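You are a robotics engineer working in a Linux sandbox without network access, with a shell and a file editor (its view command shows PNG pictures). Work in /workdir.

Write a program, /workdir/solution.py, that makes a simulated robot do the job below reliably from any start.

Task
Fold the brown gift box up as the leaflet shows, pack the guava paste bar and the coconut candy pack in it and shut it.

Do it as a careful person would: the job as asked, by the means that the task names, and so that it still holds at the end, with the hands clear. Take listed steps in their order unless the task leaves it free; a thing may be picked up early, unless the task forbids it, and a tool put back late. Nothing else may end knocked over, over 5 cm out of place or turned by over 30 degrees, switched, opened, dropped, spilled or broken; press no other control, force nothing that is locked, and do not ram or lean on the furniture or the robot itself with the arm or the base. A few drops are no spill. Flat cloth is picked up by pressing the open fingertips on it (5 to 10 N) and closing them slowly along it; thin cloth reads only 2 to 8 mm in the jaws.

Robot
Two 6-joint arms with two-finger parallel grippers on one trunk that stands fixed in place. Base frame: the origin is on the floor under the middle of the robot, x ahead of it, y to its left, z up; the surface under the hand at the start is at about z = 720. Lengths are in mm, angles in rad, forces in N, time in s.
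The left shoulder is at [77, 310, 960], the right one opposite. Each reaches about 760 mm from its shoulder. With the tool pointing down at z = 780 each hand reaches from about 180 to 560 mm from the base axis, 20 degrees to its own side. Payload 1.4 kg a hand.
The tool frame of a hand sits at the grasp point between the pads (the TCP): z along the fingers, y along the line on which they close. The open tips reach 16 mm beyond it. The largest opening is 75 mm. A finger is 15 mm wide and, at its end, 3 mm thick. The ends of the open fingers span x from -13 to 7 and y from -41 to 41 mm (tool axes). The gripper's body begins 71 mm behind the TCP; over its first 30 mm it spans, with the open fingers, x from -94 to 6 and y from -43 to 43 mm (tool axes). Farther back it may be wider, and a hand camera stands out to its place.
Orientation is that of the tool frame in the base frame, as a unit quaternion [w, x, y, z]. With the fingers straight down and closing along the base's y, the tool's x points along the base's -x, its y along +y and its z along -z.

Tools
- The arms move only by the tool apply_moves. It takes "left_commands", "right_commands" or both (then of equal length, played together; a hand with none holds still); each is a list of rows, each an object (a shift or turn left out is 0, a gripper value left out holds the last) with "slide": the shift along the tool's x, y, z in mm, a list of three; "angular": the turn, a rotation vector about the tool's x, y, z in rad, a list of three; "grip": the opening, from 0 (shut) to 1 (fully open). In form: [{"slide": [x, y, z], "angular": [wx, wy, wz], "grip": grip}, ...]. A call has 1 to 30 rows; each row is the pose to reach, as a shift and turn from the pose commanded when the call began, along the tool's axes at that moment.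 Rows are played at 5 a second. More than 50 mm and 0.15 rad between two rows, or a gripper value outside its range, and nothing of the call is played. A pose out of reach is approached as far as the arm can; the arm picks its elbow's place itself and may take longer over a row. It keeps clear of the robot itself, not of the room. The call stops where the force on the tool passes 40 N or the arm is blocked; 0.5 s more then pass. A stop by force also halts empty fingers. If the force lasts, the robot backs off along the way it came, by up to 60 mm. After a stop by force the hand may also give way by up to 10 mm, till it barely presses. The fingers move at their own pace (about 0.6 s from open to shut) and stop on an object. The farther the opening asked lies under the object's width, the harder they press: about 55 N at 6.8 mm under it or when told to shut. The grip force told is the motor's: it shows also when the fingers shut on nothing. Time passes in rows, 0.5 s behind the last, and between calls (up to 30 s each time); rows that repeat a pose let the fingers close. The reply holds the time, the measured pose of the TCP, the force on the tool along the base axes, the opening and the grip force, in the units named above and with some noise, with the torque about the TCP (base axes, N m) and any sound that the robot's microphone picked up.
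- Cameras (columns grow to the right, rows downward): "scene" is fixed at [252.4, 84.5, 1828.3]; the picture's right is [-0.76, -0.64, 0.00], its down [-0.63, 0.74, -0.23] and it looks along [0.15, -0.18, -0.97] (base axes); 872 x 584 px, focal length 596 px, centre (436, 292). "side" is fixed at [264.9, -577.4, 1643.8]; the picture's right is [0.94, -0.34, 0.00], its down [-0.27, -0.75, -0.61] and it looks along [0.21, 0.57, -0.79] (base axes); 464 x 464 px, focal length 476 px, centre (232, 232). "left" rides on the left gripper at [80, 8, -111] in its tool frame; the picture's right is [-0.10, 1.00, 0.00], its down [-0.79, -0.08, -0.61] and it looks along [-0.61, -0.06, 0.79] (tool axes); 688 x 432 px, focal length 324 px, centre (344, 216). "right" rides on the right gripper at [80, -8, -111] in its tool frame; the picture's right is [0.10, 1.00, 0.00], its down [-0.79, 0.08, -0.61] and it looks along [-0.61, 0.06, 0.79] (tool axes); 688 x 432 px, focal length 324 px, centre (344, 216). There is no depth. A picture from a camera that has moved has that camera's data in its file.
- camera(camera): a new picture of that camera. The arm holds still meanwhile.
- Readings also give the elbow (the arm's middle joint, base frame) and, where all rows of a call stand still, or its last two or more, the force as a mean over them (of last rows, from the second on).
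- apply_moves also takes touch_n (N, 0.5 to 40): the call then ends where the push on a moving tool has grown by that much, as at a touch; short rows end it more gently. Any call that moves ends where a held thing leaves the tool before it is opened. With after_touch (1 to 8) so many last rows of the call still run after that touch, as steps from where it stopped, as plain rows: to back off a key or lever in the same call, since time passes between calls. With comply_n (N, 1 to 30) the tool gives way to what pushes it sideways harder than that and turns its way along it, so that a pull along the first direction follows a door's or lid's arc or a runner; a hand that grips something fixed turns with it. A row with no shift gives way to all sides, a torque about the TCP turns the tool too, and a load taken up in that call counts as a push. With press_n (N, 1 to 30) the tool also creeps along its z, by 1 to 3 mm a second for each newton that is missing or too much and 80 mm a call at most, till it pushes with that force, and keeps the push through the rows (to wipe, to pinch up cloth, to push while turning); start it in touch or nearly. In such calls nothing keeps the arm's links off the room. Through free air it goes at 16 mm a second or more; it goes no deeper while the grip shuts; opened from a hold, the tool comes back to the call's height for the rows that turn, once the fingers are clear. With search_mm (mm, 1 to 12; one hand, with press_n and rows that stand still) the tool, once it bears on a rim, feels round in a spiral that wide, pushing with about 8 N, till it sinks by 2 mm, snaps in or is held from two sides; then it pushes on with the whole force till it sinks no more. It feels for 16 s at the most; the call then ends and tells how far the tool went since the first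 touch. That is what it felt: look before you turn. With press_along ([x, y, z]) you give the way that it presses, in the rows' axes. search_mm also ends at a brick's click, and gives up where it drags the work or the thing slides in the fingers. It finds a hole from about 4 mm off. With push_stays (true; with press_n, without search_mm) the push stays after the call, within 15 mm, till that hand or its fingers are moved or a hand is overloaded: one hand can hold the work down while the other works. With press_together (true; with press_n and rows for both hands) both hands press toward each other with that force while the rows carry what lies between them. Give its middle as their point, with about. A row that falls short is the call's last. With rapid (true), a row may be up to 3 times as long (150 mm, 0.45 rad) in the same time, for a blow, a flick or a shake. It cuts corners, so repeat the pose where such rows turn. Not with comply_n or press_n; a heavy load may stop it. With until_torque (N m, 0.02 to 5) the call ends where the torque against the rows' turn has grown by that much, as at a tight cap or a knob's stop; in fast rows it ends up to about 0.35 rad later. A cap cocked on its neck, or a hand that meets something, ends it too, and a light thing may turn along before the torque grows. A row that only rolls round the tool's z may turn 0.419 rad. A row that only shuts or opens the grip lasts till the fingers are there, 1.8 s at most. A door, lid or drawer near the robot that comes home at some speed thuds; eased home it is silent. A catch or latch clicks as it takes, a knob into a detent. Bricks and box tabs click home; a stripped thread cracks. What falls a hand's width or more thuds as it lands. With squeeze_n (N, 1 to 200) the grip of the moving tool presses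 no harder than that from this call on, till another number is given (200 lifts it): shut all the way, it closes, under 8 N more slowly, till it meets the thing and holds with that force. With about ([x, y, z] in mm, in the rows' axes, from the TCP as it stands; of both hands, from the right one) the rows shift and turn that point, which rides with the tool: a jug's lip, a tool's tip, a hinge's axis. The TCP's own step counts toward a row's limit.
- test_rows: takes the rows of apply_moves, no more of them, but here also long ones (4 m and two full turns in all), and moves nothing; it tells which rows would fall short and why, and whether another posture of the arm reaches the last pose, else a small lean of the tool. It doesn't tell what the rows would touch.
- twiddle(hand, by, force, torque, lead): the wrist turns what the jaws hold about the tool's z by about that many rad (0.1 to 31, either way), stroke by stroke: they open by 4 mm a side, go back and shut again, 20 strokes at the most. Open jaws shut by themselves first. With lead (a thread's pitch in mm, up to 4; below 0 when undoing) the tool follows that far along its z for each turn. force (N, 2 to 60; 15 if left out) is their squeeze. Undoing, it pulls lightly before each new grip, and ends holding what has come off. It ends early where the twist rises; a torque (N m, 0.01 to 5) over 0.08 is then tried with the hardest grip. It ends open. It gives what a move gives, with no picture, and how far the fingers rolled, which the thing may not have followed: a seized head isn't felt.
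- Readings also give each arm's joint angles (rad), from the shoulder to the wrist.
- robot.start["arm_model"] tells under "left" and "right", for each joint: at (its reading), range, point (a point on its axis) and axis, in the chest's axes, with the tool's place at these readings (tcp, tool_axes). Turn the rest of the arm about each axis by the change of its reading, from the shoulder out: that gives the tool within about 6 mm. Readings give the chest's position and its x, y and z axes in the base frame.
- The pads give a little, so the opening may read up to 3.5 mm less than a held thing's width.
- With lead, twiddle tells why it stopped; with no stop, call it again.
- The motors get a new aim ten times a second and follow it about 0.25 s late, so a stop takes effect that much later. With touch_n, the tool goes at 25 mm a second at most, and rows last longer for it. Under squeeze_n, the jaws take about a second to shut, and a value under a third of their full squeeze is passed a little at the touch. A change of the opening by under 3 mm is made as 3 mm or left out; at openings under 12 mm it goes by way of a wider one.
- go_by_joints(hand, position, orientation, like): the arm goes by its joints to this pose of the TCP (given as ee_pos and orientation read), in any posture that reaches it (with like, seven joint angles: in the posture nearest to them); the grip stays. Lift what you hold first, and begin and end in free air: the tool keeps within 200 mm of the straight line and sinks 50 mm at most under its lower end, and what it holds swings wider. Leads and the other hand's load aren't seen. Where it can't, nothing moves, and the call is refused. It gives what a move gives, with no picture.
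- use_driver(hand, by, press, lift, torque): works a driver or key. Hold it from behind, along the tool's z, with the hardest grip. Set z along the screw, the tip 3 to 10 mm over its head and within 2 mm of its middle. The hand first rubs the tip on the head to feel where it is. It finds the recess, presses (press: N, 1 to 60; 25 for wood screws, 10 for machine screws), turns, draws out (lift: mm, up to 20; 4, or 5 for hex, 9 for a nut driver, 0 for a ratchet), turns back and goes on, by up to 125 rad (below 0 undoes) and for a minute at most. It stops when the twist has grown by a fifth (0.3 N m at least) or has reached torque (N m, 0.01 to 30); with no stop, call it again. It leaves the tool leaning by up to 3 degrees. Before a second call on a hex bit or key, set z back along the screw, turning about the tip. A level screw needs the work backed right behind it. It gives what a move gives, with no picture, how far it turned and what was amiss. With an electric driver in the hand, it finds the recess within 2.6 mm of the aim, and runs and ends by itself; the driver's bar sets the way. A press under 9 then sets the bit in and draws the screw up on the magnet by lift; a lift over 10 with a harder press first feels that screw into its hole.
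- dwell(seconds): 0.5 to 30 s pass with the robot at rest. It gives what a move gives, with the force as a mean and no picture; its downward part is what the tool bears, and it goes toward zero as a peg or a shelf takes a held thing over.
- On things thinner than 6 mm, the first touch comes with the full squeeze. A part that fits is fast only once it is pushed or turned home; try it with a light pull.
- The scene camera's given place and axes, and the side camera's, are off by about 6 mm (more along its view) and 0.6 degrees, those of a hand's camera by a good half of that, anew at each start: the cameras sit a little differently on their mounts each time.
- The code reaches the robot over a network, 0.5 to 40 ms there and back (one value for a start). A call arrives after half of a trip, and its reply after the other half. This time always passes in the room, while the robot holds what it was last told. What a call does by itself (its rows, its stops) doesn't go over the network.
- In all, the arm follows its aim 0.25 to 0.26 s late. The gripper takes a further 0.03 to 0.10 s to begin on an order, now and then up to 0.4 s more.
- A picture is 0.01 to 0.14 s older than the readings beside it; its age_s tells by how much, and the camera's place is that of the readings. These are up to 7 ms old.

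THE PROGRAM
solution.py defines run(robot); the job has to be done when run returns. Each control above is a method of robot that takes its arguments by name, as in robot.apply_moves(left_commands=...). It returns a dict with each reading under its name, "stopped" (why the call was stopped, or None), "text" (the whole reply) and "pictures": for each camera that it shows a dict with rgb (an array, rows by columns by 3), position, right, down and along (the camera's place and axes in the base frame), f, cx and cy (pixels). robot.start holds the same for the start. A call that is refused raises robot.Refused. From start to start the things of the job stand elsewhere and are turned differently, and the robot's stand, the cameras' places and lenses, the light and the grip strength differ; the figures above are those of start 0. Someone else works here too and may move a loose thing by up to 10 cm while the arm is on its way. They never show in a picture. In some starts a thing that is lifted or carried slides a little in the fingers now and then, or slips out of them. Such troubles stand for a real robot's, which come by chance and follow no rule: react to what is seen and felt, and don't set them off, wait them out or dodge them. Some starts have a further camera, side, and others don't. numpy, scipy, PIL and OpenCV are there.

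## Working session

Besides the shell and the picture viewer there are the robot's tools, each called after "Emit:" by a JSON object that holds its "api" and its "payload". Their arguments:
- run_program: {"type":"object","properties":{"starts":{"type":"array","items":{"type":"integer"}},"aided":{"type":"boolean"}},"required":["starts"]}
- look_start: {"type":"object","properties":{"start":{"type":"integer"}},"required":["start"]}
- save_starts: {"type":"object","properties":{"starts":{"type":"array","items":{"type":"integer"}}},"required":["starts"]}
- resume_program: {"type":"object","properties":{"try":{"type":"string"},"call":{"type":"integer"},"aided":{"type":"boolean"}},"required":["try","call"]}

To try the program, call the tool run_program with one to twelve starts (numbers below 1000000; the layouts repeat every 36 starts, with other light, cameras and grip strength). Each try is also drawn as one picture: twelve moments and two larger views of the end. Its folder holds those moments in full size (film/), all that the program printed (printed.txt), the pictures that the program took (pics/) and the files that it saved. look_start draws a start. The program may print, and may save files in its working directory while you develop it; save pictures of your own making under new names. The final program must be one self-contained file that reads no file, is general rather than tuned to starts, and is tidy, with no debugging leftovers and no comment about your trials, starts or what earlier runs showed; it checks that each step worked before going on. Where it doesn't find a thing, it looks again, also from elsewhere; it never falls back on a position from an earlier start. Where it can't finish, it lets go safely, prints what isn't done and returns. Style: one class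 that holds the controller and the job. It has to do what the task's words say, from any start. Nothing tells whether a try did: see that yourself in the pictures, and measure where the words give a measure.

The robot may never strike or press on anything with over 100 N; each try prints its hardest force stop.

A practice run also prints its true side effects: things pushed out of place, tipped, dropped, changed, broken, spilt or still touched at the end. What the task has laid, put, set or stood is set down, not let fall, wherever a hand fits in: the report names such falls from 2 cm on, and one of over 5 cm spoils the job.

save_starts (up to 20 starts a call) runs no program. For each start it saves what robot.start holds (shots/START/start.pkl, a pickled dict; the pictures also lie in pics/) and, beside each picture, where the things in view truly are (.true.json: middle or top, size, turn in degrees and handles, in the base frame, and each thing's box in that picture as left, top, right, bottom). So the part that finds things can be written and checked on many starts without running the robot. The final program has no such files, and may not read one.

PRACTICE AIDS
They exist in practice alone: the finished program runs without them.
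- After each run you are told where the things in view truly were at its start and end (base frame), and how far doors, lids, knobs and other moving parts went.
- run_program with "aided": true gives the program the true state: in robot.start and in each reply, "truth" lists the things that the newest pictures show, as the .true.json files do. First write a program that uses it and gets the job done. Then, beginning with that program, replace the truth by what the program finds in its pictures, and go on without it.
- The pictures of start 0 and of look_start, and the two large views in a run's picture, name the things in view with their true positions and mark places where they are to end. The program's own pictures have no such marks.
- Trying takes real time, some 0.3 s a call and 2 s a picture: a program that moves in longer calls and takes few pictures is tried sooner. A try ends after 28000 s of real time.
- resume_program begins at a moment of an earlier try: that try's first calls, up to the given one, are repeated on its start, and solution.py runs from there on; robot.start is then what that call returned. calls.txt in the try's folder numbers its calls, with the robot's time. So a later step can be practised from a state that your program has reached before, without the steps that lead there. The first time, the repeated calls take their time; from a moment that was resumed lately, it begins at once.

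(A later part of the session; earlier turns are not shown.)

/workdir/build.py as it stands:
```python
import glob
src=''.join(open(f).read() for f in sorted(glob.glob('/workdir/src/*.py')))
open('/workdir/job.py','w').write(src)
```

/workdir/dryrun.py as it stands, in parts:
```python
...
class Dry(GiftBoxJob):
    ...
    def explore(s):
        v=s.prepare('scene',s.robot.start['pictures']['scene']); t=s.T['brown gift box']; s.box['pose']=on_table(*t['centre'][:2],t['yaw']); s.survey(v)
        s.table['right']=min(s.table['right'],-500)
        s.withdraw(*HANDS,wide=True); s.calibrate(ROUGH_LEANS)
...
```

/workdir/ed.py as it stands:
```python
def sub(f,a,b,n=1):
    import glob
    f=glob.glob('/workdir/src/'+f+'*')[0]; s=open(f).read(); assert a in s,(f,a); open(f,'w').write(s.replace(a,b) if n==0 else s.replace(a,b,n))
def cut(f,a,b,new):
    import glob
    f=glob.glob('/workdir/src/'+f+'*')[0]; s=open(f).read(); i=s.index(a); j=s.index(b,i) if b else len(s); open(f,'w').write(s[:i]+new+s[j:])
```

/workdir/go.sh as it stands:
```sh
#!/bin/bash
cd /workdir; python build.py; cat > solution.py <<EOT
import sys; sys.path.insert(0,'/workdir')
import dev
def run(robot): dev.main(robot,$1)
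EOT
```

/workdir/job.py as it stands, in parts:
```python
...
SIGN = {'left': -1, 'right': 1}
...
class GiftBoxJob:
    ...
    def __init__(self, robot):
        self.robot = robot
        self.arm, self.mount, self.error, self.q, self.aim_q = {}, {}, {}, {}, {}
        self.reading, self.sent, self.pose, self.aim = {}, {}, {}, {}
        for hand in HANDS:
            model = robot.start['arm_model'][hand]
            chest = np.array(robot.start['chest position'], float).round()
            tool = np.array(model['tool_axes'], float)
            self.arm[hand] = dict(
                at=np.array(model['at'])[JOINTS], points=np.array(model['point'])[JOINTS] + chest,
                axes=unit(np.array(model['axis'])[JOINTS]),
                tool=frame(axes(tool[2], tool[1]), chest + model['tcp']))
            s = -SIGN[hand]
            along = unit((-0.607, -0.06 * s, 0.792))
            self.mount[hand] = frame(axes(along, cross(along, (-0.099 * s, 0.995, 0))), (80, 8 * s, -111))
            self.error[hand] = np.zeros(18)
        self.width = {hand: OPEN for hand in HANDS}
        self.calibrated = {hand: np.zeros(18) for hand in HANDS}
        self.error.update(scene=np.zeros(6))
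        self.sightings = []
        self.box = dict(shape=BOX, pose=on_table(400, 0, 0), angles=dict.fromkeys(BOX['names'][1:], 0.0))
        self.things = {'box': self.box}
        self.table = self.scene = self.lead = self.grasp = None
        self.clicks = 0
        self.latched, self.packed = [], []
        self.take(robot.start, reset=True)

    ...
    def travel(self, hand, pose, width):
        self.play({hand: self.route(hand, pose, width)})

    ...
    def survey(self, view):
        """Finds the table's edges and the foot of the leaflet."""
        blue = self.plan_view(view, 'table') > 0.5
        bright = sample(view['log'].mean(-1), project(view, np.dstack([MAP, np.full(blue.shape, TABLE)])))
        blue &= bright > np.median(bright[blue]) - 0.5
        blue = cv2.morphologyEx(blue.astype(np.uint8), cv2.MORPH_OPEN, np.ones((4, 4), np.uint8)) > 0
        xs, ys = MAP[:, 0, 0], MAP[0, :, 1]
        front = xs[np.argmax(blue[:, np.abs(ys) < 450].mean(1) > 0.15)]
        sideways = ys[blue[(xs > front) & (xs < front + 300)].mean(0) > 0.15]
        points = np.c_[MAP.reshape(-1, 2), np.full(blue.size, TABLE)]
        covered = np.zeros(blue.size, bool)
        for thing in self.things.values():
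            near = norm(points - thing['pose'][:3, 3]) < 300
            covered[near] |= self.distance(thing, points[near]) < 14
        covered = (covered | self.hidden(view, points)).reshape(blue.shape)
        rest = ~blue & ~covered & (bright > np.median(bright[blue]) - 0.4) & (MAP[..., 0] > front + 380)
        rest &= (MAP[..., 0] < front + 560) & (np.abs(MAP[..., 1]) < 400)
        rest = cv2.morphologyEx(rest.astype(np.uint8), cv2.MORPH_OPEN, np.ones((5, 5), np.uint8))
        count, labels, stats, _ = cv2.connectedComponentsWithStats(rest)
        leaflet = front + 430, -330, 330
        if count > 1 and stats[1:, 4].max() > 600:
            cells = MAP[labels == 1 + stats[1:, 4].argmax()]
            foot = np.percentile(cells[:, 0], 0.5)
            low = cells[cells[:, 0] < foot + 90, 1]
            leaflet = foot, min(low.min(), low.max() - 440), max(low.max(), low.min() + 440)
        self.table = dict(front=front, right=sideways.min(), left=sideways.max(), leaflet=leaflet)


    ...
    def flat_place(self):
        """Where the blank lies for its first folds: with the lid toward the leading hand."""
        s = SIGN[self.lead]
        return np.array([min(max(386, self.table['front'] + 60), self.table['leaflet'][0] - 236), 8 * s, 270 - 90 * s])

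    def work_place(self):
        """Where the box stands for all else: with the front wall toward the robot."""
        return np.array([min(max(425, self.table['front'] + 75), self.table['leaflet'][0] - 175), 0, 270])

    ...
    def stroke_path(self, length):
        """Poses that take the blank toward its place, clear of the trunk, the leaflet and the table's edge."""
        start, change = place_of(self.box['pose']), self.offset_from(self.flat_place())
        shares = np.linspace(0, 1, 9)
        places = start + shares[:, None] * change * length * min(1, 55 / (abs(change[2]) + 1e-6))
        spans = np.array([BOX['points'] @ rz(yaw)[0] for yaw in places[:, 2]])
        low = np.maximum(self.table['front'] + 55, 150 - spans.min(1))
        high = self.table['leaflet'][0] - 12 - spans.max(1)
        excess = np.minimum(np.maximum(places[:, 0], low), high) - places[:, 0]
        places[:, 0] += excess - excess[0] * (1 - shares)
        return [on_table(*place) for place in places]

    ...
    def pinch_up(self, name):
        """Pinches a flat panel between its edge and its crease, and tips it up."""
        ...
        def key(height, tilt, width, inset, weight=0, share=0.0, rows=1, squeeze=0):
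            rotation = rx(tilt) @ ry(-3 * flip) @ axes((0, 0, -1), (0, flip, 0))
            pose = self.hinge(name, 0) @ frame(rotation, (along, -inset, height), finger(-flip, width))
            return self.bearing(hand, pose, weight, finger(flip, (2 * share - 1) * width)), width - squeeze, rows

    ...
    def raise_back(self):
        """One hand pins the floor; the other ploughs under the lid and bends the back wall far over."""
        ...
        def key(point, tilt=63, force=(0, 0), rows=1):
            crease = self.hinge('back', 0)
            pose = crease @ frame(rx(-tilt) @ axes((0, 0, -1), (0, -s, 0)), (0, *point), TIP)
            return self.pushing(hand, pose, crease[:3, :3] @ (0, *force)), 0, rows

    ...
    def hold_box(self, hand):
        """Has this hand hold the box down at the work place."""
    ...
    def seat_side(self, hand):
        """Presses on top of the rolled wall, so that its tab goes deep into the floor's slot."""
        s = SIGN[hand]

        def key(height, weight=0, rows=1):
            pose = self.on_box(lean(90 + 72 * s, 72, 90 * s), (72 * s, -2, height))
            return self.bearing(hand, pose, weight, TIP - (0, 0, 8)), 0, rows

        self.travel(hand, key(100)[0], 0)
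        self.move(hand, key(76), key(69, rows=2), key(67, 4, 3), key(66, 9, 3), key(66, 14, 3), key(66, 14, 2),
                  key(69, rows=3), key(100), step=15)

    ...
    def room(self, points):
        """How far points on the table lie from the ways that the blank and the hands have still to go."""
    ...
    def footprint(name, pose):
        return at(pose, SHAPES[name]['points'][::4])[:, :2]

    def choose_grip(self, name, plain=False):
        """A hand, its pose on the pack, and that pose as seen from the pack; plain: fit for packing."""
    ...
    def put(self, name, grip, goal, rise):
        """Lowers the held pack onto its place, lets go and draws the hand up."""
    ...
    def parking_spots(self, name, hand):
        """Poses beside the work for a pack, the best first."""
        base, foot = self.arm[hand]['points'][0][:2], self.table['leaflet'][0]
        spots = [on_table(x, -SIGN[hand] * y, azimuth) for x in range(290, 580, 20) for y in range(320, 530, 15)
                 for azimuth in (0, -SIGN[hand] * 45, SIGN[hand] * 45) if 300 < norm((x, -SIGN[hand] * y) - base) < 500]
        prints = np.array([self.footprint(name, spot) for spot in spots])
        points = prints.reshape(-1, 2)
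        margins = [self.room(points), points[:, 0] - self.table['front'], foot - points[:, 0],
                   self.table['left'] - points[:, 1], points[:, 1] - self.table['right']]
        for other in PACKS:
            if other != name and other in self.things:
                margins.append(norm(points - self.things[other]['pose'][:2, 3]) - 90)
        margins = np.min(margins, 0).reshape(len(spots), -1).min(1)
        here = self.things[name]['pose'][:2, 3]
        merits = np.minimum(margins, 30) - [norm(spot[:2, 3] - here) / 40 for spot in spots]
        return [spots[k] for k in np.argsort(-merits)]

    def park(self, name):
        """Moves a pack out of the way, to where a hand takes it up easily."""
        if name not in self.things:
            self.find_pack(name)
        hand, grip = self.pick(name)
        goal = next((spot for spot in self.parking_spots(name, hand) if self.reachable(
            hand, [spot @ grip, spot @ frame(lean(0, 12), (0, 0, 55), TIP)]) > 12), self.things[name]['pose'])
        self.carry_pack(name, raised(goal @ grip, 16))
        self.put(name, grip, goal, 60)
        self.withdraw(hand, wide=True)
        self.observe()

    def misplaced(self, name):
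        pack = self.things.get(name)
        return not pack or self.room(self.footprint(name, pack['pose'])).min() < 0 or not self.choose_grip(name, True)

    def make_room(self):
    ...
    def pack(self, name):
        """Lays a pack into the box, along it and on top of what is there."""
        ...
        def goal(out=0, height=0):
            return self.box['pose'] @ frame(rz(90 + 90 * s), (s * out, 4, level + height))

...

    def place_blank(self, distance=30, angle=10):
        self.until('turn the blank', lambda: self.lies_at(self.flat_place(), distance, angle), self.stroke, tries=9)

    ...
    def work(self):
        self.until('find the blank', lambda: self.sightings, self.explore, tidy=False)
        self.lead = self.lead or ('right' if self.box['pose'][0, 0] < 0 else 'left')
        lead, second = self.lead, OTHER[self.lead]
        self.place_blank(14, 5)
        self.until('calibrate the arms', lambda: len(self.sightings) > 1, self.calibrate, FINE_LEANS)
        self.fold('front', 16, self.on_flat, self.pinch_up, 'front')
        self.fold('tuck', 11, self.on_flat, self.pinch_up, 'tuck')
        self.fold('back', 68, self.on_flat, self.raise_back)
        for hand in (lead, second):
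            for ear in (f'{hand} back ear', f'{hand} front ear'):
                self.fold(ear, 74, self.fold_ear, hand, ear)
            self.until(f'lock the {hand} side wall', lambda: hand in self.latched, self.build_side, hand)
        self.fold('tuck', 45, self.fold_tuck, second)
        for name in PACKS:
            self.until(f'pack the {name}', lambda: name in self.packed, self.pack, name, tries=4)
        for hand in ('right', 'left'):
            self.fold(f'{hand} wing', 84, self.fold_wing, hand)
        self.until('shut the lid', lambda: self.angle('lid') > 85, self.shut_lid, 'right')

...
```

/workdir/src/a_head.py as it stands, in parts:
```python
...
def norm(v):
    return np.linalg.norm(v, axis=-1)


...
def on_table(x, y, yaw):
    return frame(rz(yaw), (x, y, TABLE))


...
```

View /workdir/v/a.png

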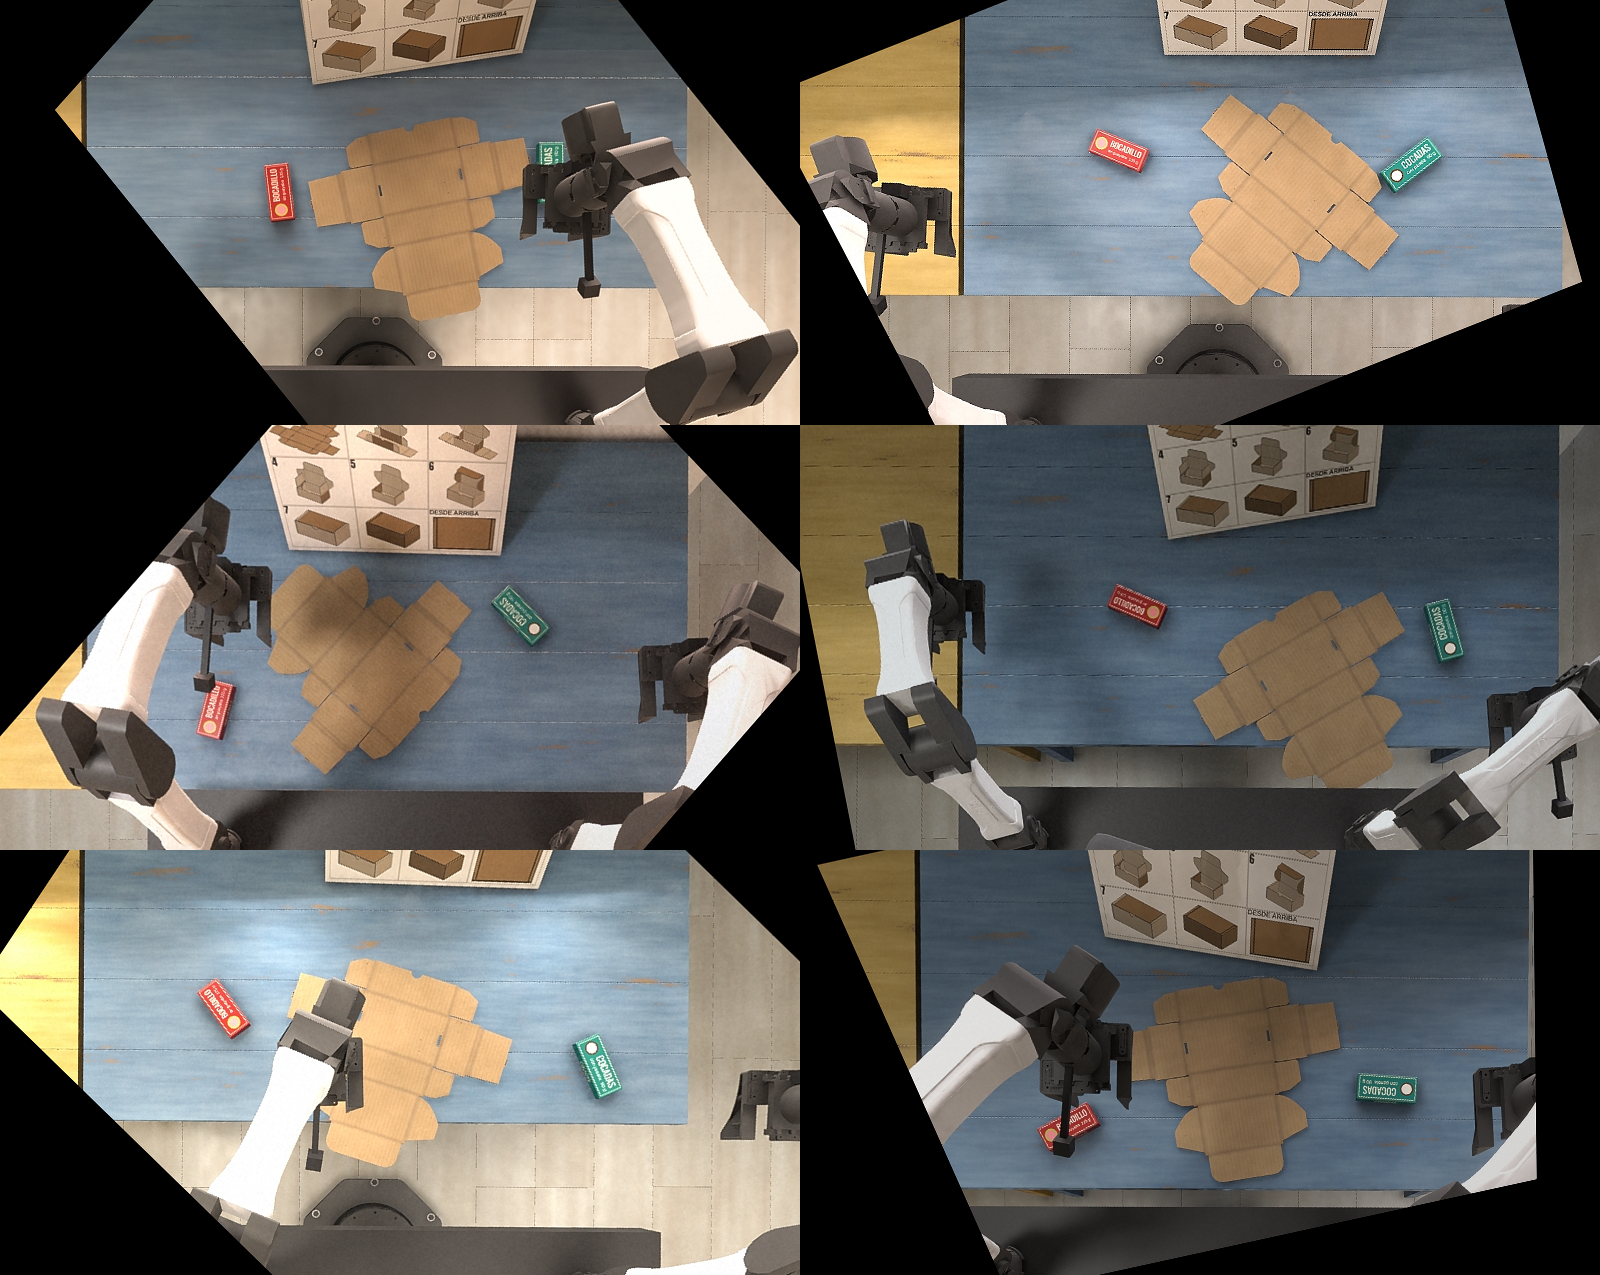

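```bash
cd /workdir; cat > t7.py <<'EOF'
from dryrun import *
for X,Y in((386,-8),(400,-8),(400,10),(416,10),(416,25),(416,40),(425,40)):
  for DX in(0,10):
    j=Dry(26); j.explore(); j.lead='left'; j.flat_place=lambda:np.array([X,Y,360.]); j.box['pose']=on_table(X+DX,Y-DX,360); j.bad={}
    try:
        j.pinch_up('front'); j.pinch_up('tuck'); j.raise_back(); j.hold_box('right')
    except Setback as e: print('SETBACK',j.box['angles']['front'],e)
    print(X,Y,DX,[(k,v[0]) for k,v in j.bad.items() if 'withdraw' not in k])
EOF
python t7.py
```

```text
386 -8 0 []
386 -8 10 []
400 -8 0 []
SETBACK 0.0 a pose is out of reach
400 -8 10 []
400 10 0 []
400 10 10 []
416 10 0 []
SETBACK 0.0 a pose is out of reach
416 10 10 []
416 25 0 []
416 25 10 []
416 40 0 [('raise_back:left joint4', -0.03)]
416 40 10 [('raise_back:left joint4', -0.02), ('grip_wall/work_wall:right joint3', 0.02)]
425 40 0 [('raise_back:left joint4', -0.07), ('grip_wall/work_wall:right joint3', -0.12)]
425 40 10 [('raise_back:left joint4', -0.06), ('grip_wall/work_wall:right joint3', -0.1)]
```

```bash
cd /workdir; python - <<'EOF'
from ed import *
cut('e',"        s = SIGN[self.lead]\n        return np.array([min(max(386","    def work_place","""        s, x = SIGN[self.lead], min(max(386, self.table['front'] + 55), self.table['leaflet'][0] - 236)
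        return np.array([x, s * (8 - 1.15 * max(x - 386, 0)), 270 - 90 * s])

""")
sub('e',"""        shares = np.linspace(0, 1, 9)
""","""        change[2] *= 1.12
        shares = np.linspace(0, 1, 9)
""")
sub('e',"min(1, 55 / (abs","min(1, 60 / (abs")
sub('e',"self.table['front'] + 55, 150","self.table['front'] + 50, 150")
sub('h',"def place_blank(self, distance=30, angle=10):","def place_blank(self, distance=20, angle=8):")
sub('h',"self.place_blank(14, 5)","self.place_blank(12, 5)")
sub('g',"for azimuth in (0, -SIGN[hand] * 45, SIGN[hand] * 45)","for azimuth in (0, -45, 45, -90, 90)")
sub('g',"- [norm(spot[:2, 3] - here) / 40 for spot in spots]","- [norm(spot[:2, 3] - here) / 40 + 4 * abs(spot[1, 0]) for spot in spots]")
sub('g',"""        self.put(name, grip, goal, 60)
""","""        self.put(name, grip, goal, 60)
        self.parked[name] = goal[:2, 3]
""")
sub('g',"""        return not pack or self.room(self.footprint(name, pack['pose'])).min() < 0 or not self.choose_grip(name, True)
""","""        if not pack or not self.choose_grip(name, True):
            return True
        moved = name not in self.parked or norm(pack['pose'][:2, 3] - self.parked[name]) > 25
        return moved and self.room(self.footprint(name, pack['pose'])).min() < 0
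""")
sub('a',"self.latched, self.packed = [], []","self.latched, self.packed, self.parked = [], [], {}")
sub('c',"""        self.table = dict(front=front, right=sideways.min(), left=sideways.max(), leaflet=leaflet)""","""        sideways = [*sideways, *(self.table['sides'] if self.table else ())]
        self.table = dict(front=front, sides=(min(sideways), max(sideways)), leaflet=leaflet)""")
sub('g',"self.table['left'] - points[:, 1], points[:, 1] - self.table['right']","self.table['sides'][1] - points[:, 1], points[:, 1] - self.table['sides'][0]")
s=open('dryrun.py').read()
s=s.replace("s.table['right']=min(s.table['right'],-500)","s.table['sides']=(min(s.table['sides'][0],-500),s.table['sides'][1])")
open('dryrun.py','w').write(s)
sub('f',"self.travel(hand, key(100)[0], 0)","self.travel(hand, key(92)[0], 0)")
sub('f',"key(69, rows=3), key(100), step=15)","key(69, rows=3), key(92), step=15)")
EOF
python build.py; python dryrun.py 18 21 26 34 7| cut -c1-200; ./go.sh "override=8"
```

```text
== 18 
Traceback (most recent call last):
  File "<stdin>", line 26, in <module>
  File "/workdir/ed.py", line 3, in sub
    f=glob.glob('/workdir/src/'+f+'*')[0]; s=open(f).read(); assert a in s,(f,a); open(f,'w').write(s.replace(a,b) if n==0 else s.replace(a,b,n))
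                                                                    ^^^^^^
AssertionError: ('/workdir/src/a_head.py', 'self.latched, self.packed = [], []')
Traceback (most recent call last):
  File "/workdir/dryrun.py", line 80, in <module>
    j=Dry(n); t=time.time(); print('==',n,end=' '); j.run(); lows+=j.low
                                                    ~~~~~^^
  File "/workdir/job.py", line 1737, in run
    self.work()
    ~~~~~~~~~^^
  File "/workdir/job.py", line 1719, in work
    self.place_blank(12, 5)
    ~~~~~~~~~~~~~~~~^^^^^^^
  File "/workdir/job.py", line 1709, in place_blank
    self.until('turn the blank', lambda: self.lies_at(self.flat_place(), distance, angle), self.stroke, tries=9)
    ~~~~~~~~~~^^^^^^^^^^^^^^^^^^^^^^^^^^^^^^^^^^^^^^^^^^^^^^^^^^^^^^^^^^^^^^^^^^^^^^^^^^^^^^^^^^^^^^^^^^^^^^^^^^
  File "/workdir/job.py", line 1697, in until
    self.make_room()
    ~~~~~~~~~~~~~~^^
  File "/workdir/job.py", line 1650, in make_room
    self.until(f'move the {name} aside', lambda: not self.misplaced(name), self.park, name, tidy=False, tries=4)
    ~~~~~~~~~~^^^^^^^^^^^^^^^^^^^^^^^^^^^^^^^^^^^^^^^^^^^^^^^^^^^^^^^^^^^^^^^^^^^^^^^^^^^^^^^^^^^^^^^^^^^^^^^^^^
  File "/workdir/job.py", line 1698, in until
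    step(*arguments)
    ~~~~^^^^^^^^^^^^
  File "/workdir/dryrun.py", line 74, in park
    def park(s,n): super().park(n); s.log.append(n[0]+str(place_of(s.things[n]['pose'])))
                   ~~~~~~~~~~~~^^^
  File "/workdir/job.py", line 1630, in park
    self.parked[name] = goal[:2, 3]
    ^^^^^^^^^^^
AttributeError: 'Dry' object has no attribute 'parked'. Did you mean: 'packed'?
```

Emit:
{"api": "run_program", "payload": {"starts": [0,26,24,7], "aided": true}}

```text
start 0: the program ran to its end; ended at 47 s after 36 calls; force stops 0; side effects: none; picture: runs/062_start0/film.png
truly, at the start (base frame, mm): brown gift box middle [388.0, -30.0, 721.0], turned -74.0 degrees; guava paste bar middle [537.0, 252.0, 730.0], turned 142.0 degrees; brown gift box inside top [392.0, -29.0, 723.0], turned -74.0 degrees; coconut candy pack middle [570.0, -299.0, 729.0], turned 52.0 degrees; brown gift box left inner wall middle [335.0, 151.0, 721.0], turned to -0.0 degrees (shut 90.0, open 0.0); brown gift box right inner wall middle [441.0, -211.0, 721.0], turned to -0.0 degrees (shut 90.0, open 0.0); brown gift box right front ear middle [340.0, -156.0, 721.0], turned to -0.0 degrees (shut 90.0, open 0.0); brown gift box right wall top middle [431.0, -179.0, 721.0], turned to -0.0 degrees (shut 90.0, open 0.0); brown gift box left wall top middle [344.0, 118.0, 721.0], turned to -0.0 degrees (shut 90.0, open 0.0)
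truly, at the end (base frame, mm): brown gift box middle [388.0, -30.0, 721.0], turned -74.0 degrees; guava paste bar middle [537.0, 252.0, 730.0], turned 142.0 degrees; brown gift box inside top [392.0, -29.0, 723.0], turned -74.0 degrees; coconut candy pack middle [570.0, -299.0, 729.0], turned 52.0 degrees; brown gift box right inner wall middle [441.0, -211.0, 721.0], turned to -0.0 degrees (shut 90.0, open 0.0); brown gift box right front ear middle [340.0, -156.0, 721.0], turned to -0.0 degrees (shut 90.0, open 0.0); brown gift box right wall top middle [431.0, -179.0, 721.0], turned to -0.0 degrees (shut 90.0, open 0.0); brown gift box left inner wall middle [335.0, 151.0, 721.0], turned to -0.0 degrees (shut 90.0, open 0.0); brown gift box right outer wall middle [422.0, -145.0, 721.0], turned to -0.0 degrees (shut 90.0, open 0.0)
truly, parts that move: brown gift box left inner wall turns from 90 (shut) to 0 (open) degrees: -0 at the start, -0 to -0 on the way, -0 at the end; brown gift box right inner wall turns from 90 (shut) to 0 (open) degrees: -0 at the start, -0 to -0 on the way, -0 at the end; brown gift box right front ear turns from 90 (shut) to 0 (open) degrees: -0 at the start, -0 to -0 on the way, -0 at the end; brown gift box right wall top turns from 90 (shut) to 0 (open) degrees: -0 at the start, -0 to -0 on the way, -0 at the end; brown gift box left wall top turns from 90 (shut) to 0 (open) degrees: -0 at the start, -0 to -0 on the way, -0 at the end; brown gift box right outer wall turns from 90 (shut) to 0 (open) degrees: -0 at the start, -0 to -0 on the way, -0 at the end; brown gift box front wall turns from 90 (shut) to 0 (open) degrees: 0 at the start, 0 to 0 on the way, 0 at the end; brown gift box left front ear turns from 90 (shut) to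 0 (open) degrees: -0 at the start, -0 to -0 on the way, -0 at the end
~~~~~~~^^^^^^^^^^^^^^^^^^^^^^^^^
  File "/workdir/job.py", line 1693, in until
    if done():
       ~~~~^^
  File "/workdir/job.py", line 1650, in <lambda>
    self.until(f'move the {name} aside', lambda: not self.misplaced(name), self.park, name, tidy=False, tries=4)
                                                     ~~~~~~~~~~~~~~^^^^^^
  File "/workdir/job.py", line 1638, in misplaced
    moved = name not in self.parked or norm(pack['pose'][:2, 3] - self.parked[name]) > 25
                        ^^^^^^^^^^^
AttributeError: 'Dev' object has no attribute 'parked'. Did you mean: 'packed'?

start 26: the program ran to its end; ended at 49 s after 36 calls; force stops 0; side effects: none; picture: runs/062_start26/film.png
truly, at the start (base frame, mm): brown gift box middle [545.0, 3.0, 721.0], turned 73.0 degrees; guava paste bar middle [579.0, 349.0, 730.0], turned 37.0 degrees; brown gift box inside top [542.0, 4.0, 723.0], turned 73.0 degrees; coconut candy pack middle [471.0, -385.0, 729.0], turned -156.0 degrees; brown gift box right lid wing middle [418.0, 147.0, 721.0], turned to 0.0 degrees (shut 90.0, open 0.0); brown gift box tuck flap middle [314.0, 75.0, 721.0], turned to -0.0 degrees (shut 90.0, open 0.0); brown gift box lid middle [388.0, 52.0, 721.0], turned to -0.0 degrees (shut 90.0, open 0.0); brown gift box right back ear middle [499.0, 130.0, 721.0], turned to 0.0 degrees (shut 90.0, open 0.0); brown gift box back wall middle [466.0, 28.0, 721.0], turned to -0.0 degrees (shut 90.0, open 0.0); brown gift box left lid wing middle [359.0, -44.0, 721.0], turned to 0.0 degrees (shut 90.0, open 0.0); brown gift box right outer wall middle [581.0, 118.0, 721.0], turned to -0.0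 degrees (shut 90.0, open 0.0); brown gift box right wall top middle [591.0, 151.0, 721.0], turned to -0.0 degrees (shut 90.0, open 0.0); brown gift box left back ear middle [436.0, -76.0, 721.0], turned to 0.0 degrees (shut 90.0, open 0.0); brown gift box right inner wall middle [601.0, 183.0, 721.0], turned to -0.0 degrees (shut 90.0, open 0.0); brown gift box right front ear middle [655.0, 82.0, 721.0], turned to -0.0 degrees (shut 90.0, open 0.0); brown gift box left outer wall middle [510.0, -112.0, 721.0], turned to -0.0 degrees (shut 90.0, open 0.0)
truly, at the end (base frame, mm): brown gift box middle [545.0, 3.0, 721.0], turned 73.0 degrees; guava paste bar middle [579.0, 349.0, 730.0], turned 37.0 degrees; brown gift box inside top [542.0, 4.0, 723.0], turned 73.0 degrees; coconut candy pack middle [471.0, -385.0, 729.0], turned -156.0 degrees; brown gift box right lid wing middle [418.0, 147.0, 721.0], turned to 0.0 degrees (shut 90.0, open 0.0)
truly, parts that move: brown gift box right lid wing turns from 90 (shut) to 0 (open) degrees: 0 at the start, 0 to 0 on the way, 0 at the end; brown gift box tuck flap turns from 90 (shut) to 0 (open) degrees: -0 at the start, -0 to -0 on the way, -0 at the end; brown gift box lid turns from 90 (shut) to 0 (open) degrees: -0 at the start, -0 to -0 on the way, -0 at the end; brown gift box right back ear turns from 90 (shut) to 0 (open) degrees: 0 at the start, 0 to 0 on the way, 0 at the end; brown gift box back wall turns from 90 (shut) to 0 (open) degrees: -0 at the start, -0 to -0 on the way, -0 at the end; brown gift box left lid wing turns from 90 (shut) to 0 (open) degrees: 0 at the start, 0 to 0 on the way, 0 at the end; brown gift box right outer wall turns from 90 (shut) to 0 (open) degrees: -0 at the start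, -0 to -0 on the way, -0 at the end; brown gift box right wall top turns from 90 (shut) to 0 (open) degrees: -0 at the start, -0 to -0 on the way, -0 at the end
~~~~~~~^^^^^^^^^^^^^^^^^^^^^^^^^
  File "/workdir/job.py", line 1693, in until
    if done():
       ~~~~^^
  File "/workdir/job.py", line 1650, in <lambda>
    self.until(f'move the {name} aside', lambda: not self.misplaced(name), self.park, name, tidy=False, tries=4)
                                                     ~~~~~~~~~~~~~~^^^^^^
  File "/workdir/job.py", line 1638, in misplaced
    moved = name not in self.parked or norm(pack['pose'][:2, 3] - self.parked[name]) > 25
                        ^^^^^^^^^^^
AttributeError: 'Dev' object has no attribute 'parked'. Did you mean: 'packed'?

start 24: the program ran to its end; ended at 46 s after 36 calls; force stops 0; side effects: none; picture: runs/062_start24/film.png
truly, at the start (base frame, mm): brown gift box middle [352.0, -17.0, 721.0], turned -141.0 degrees; guava paste bar middle [338.0, 247.0, 730.0], turned -106.0 degrees; brown gift box inside top [355.0, -20.0, 723.0], turned -141.0 degrees; coconut candy pack middle [378.0, -389.0, 729.0], turned -44.0 degrees; brown gift box front wall middle [300.0, 48.0, 721.0], turned to 0.0 degrees (shut 90.0, open 0.0); brown gift box right front ear middle [217.0, -21.0, 721.0], turned to -0.0 degrees (shut 90.0, open 0.0); brown gift box left front ear middle [385.0, 114.0, 721.0], turned to -0.0 degrees (shut 90.0, open 0.0); brown gift box right back ear middle [320.0, -148.0, 721.0], turned to 0.0 degrees (shut 90.0, open 0.0); brown gift box right wall top middle [232.0, -114.0, 721.0], turned to -0.0 degrees (shut 90.0, open 0.0); brown gift box right outer wall middle [259.0, -92.0, 721.0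], turned to -0.0 degrees (shut 90.0, open 0.0); brown gift box right inner wall middle [205.0, -135.0, 721.0], turned to -0.0 degrees (shut 90.0, open 0.0); brown gift box right lid wing middle [378.0, -207.0, 721.0], turned to 0.0 degrees (shut 90.0, open 0.0); brown gift box left outer wall middle [446.0, 59.0, 721.0], turned to -0.0 degrees (shut 90.0, open 0.0); brown gift box back wall middle [405.0, -81.0, 721.0], turned to -0.0 degrees (shut 90.0, open 0.0); brown gift box lid middle [456.0, -145.0, 721.0], turned to -0.0 degrees (shut 90.0, open 0.0); brown gift box left wall top middle [473.0, 81.0, 721.0], turned to -0.0 degrees (shut 90.0, open 0.0)
truly, at the end (base frame, mm): brown gift box middle [352.0, -17.0, 721.0], turned -141.0 degrees; guava paste bar middle [338.0, 247.0, 730.0], turned -106.0 degrees; brown gift box inside top [355.0, -20.0, 723.0], turned -141.0 degrees; coconut candy pack middle [378.0, -389.0, 729.0], turned -44.0 degrees; brown gift box right lid wing middle [378.0, -207.0, 721.0], turned to 0.0 degrees (shut 90.0, open 0.0); brown gift box right back ear middle [320.0, -148.0, 721.0], turned to 0.0 degrees (shut 90.0, open 0.0); brown gift box tuck flap middle [505.0, -205.0, 721.0], turned to -0.0 degrees (shut 90.0, open 0.0); brown gift box right inner wall middle [205.0, -135.0, 721.0], turned to -0.0 degrees (shut 90.0, open 0.0)
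truly, parts that move: brown gift box front wall turns from 90 (shut) to 0 (open) degrees: 0 at the start, 0 to 0 on the way, 0 at the end; brown gift box right front ear turns from 90 (shut) to 0 (open) degrees: -0 at the start, -0 to -0 on the way, -0 at the end; brown gift box left front ear turns from 90 (shut) to 0 (open) degrees: -0 at the start, -0 to -0 on the way, -0 at the end; brown gift box right back ear turns from 90 (shut) to 0 (open) degrees: 0 at the start, 0 to 0 on the way, 0 at the end; brown gift box right wall top turns from 90 (shut) to 0 (open) degrees: -0 at the start, -0 to -0 on the way, -0 at the end; brown gift box right outer wall turns from 90 (shut) to 0 (open) degrees: -0 at the start, -0 to -0 on the way, -0 at the end; brown gift box right inner wall turns from 90 (shut) to 0 (open) degrees: -0 at the start, -0 to -0 on the way, -0 at the end; brown gift box right lid wing turns from 90 (shut) to 0 (open) degrees: 0 at the start, 0 to 0 on the way, 0 at the end
~~~~~~~^^^^^^^^^^^^^^^^^^^^^^^^^
  File "/workdir/job.py", line 1693, in until
    if done():
       ~~~~^^
  File "/workdir/job.py", line 1650, in <lambda>
    self.until(f'move the {name} aside', lambda: not self.misplaced(name), self.park, name, tidy=False, tries=4)
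                                                     ~~~~~~~~~~~~~~^^^^^^
  File "/workdir/job.py", line 1638, in misplaced
    moved = name not in self.parked or norm(pack['pose'][:2, 3] - self.parked[name]) > 25
                        ^^^^^^^^^^^
AttributeError: 'Dev' object has no attribute 'parked'. Did you mean: 'packed'?

start 7: the program ran to its end; ended at 48 s after 36 calls; force stops 0; side effects: none; picture: runs/062_start7/film.png
truly, at the start (base frame, mm): brown gift box middle [520.0, -36.0, 721.0], turned 102.0 degrees; guava paste bar middle [497.0, 243.0, 730.0], turned 7.0 degrees; brown gift box inside top [516.0, -37.0, 723.0], turned 102.0 degrees; coconut candy pack middle [537.0, -293.0, 729.0], turned 1.0 degrees; brown gift box left lid wing middle [379.0, -168.0, 721.0], turned to 0.0 degrees (shut 90.0, open 0.0); brown gift box left back ear middle [462.0, -158.0, 721.0], turned to 0.0 degrees (shut 90.0, open 0.0); brown gift box lid middle [359.0, -70.0, 721.0], turned to -0.0 degrees (shut 90.0, open 0.0); brown gift box back wall middle [438.0, -53.0, 721.0], turned to -0.0 degrees (shut 90.0, open 0.0); brown gift box tuck flap middle [283.0, -85.0, 721.0], turned to -0.0 degrees (shut 90.0, open 0.0); brown gift box left wall top middle [551.0, -188.0, 721.0], turned to -0.0 degrees (shut 90.0, open 0.0); brown gift box left outer wall middle [544.0, -154.0, 721.0], turned to -0.0 degrees (shut 90.0, open 0.0); brown gift box left inner wall middle [558.0, -221.0, 721.0], turned to -0.0 degrees (shut 90.0, open 0.0); brown gift box right lid wing middle [339.0, 28.0, 721.0], turned to 0.0 degrees (shut 90.0, open 0.0); brown gift box left front ear middle [621.0, -125.0, 721.0], turned to -0.0 degrees (shut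 90.0, open 0.0); brown gift box right back ear middle [418.0, 52.0, 721.0], turned to 0.0 degrees (shut 90.0, open 0.0); brown gift box front wall middle [601.0, -20.0, 721.0], turned to 0.0 degrees (shut 90.0, open 0.0)
truly, at the end (base frame, mm): brown gift box middle [520.0, -36.0, 721.0], turned 102.0 degrees; guava paste bar middle [497.0, 243.0, 730.0], turned 7.0 degrees; brown gift box inside top [516.0, -37.0, 723.0], turned 102.0 degrees; coconut candy pack middle [537.0, -293.0, 729.0], turned 1.0 degrees; brown gift box left lid wing middle [379.0, -168.0, 721.0], turned to 0.0 degrees (shut 90.0, open 0.0); brown gift box left back ear middle [462.0, -158.0, 721.0], turned to 0.0 degrees (shut 90.0, open 0.0)
truly, parts that move: brown gift box left lid wing turns from 90 (shut) to 0 (open) degrees: 0 at the start, 0 to 0 on the way, 0 at the end; brown gift box left back ear turns from 90 (shut) to 0 (open) degrees: 0 at the start, 0 to 0 on the way, 0 at the end; brown gift box lid turns from 90 (shut) to 0 (open) degrees: -0 at the start, -0 to -0 on the way, -0 at the end; brown gift box back wall turns from 90 (shut) to 0 (open) degrees: -0 at the start, -0 to -0 on the way, -0 at the end; brown gift box tuck flap turns from 90 (shut) to 0 (open) degrees: -0 at the start, -0 to -0 on the way, -0 at the end; brown gift box left wall top turns from 90 (shut) to 0 (open) degrees: -0 at the start, -0 to -0 on the way, -0 at the end; brown gift box left outer wall turns from 90 (shut) to 0 (open) degrees: -0 at the start, -0 to -0 on the way, -0 at the end; brown gift box left inner wall turns from 90 (shut) to 0 (open) degrees: -0 at the start, -0 to -0 on the way, -0 at the end
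~~~~~~~^^^^^^^^^^^^^^^^^^^^^^^^^
  File "/workdir/job.py", line 1693, in until
    if done():
       ~~~~^^
  File "/workdir/job.py", line 1650, in <lambda>
    self.until(f'move the {name} aside', lambda: not self.misplaced(name), self.park, name, tidy=False, tries=4)
                                                     ~~~~~~~~~~~~~~^^^^^^
  File "/workdir/job.py", line 1638, in misplaced
    moved = name not in self.parked or norm(pack['pose'][:2, 3] - self.parked[name]) > 25
                        ^^^^^^^^^^^
AttributeError: 'Dev' object has no attribute 'parked'. Did you mean: 'packed'?
```

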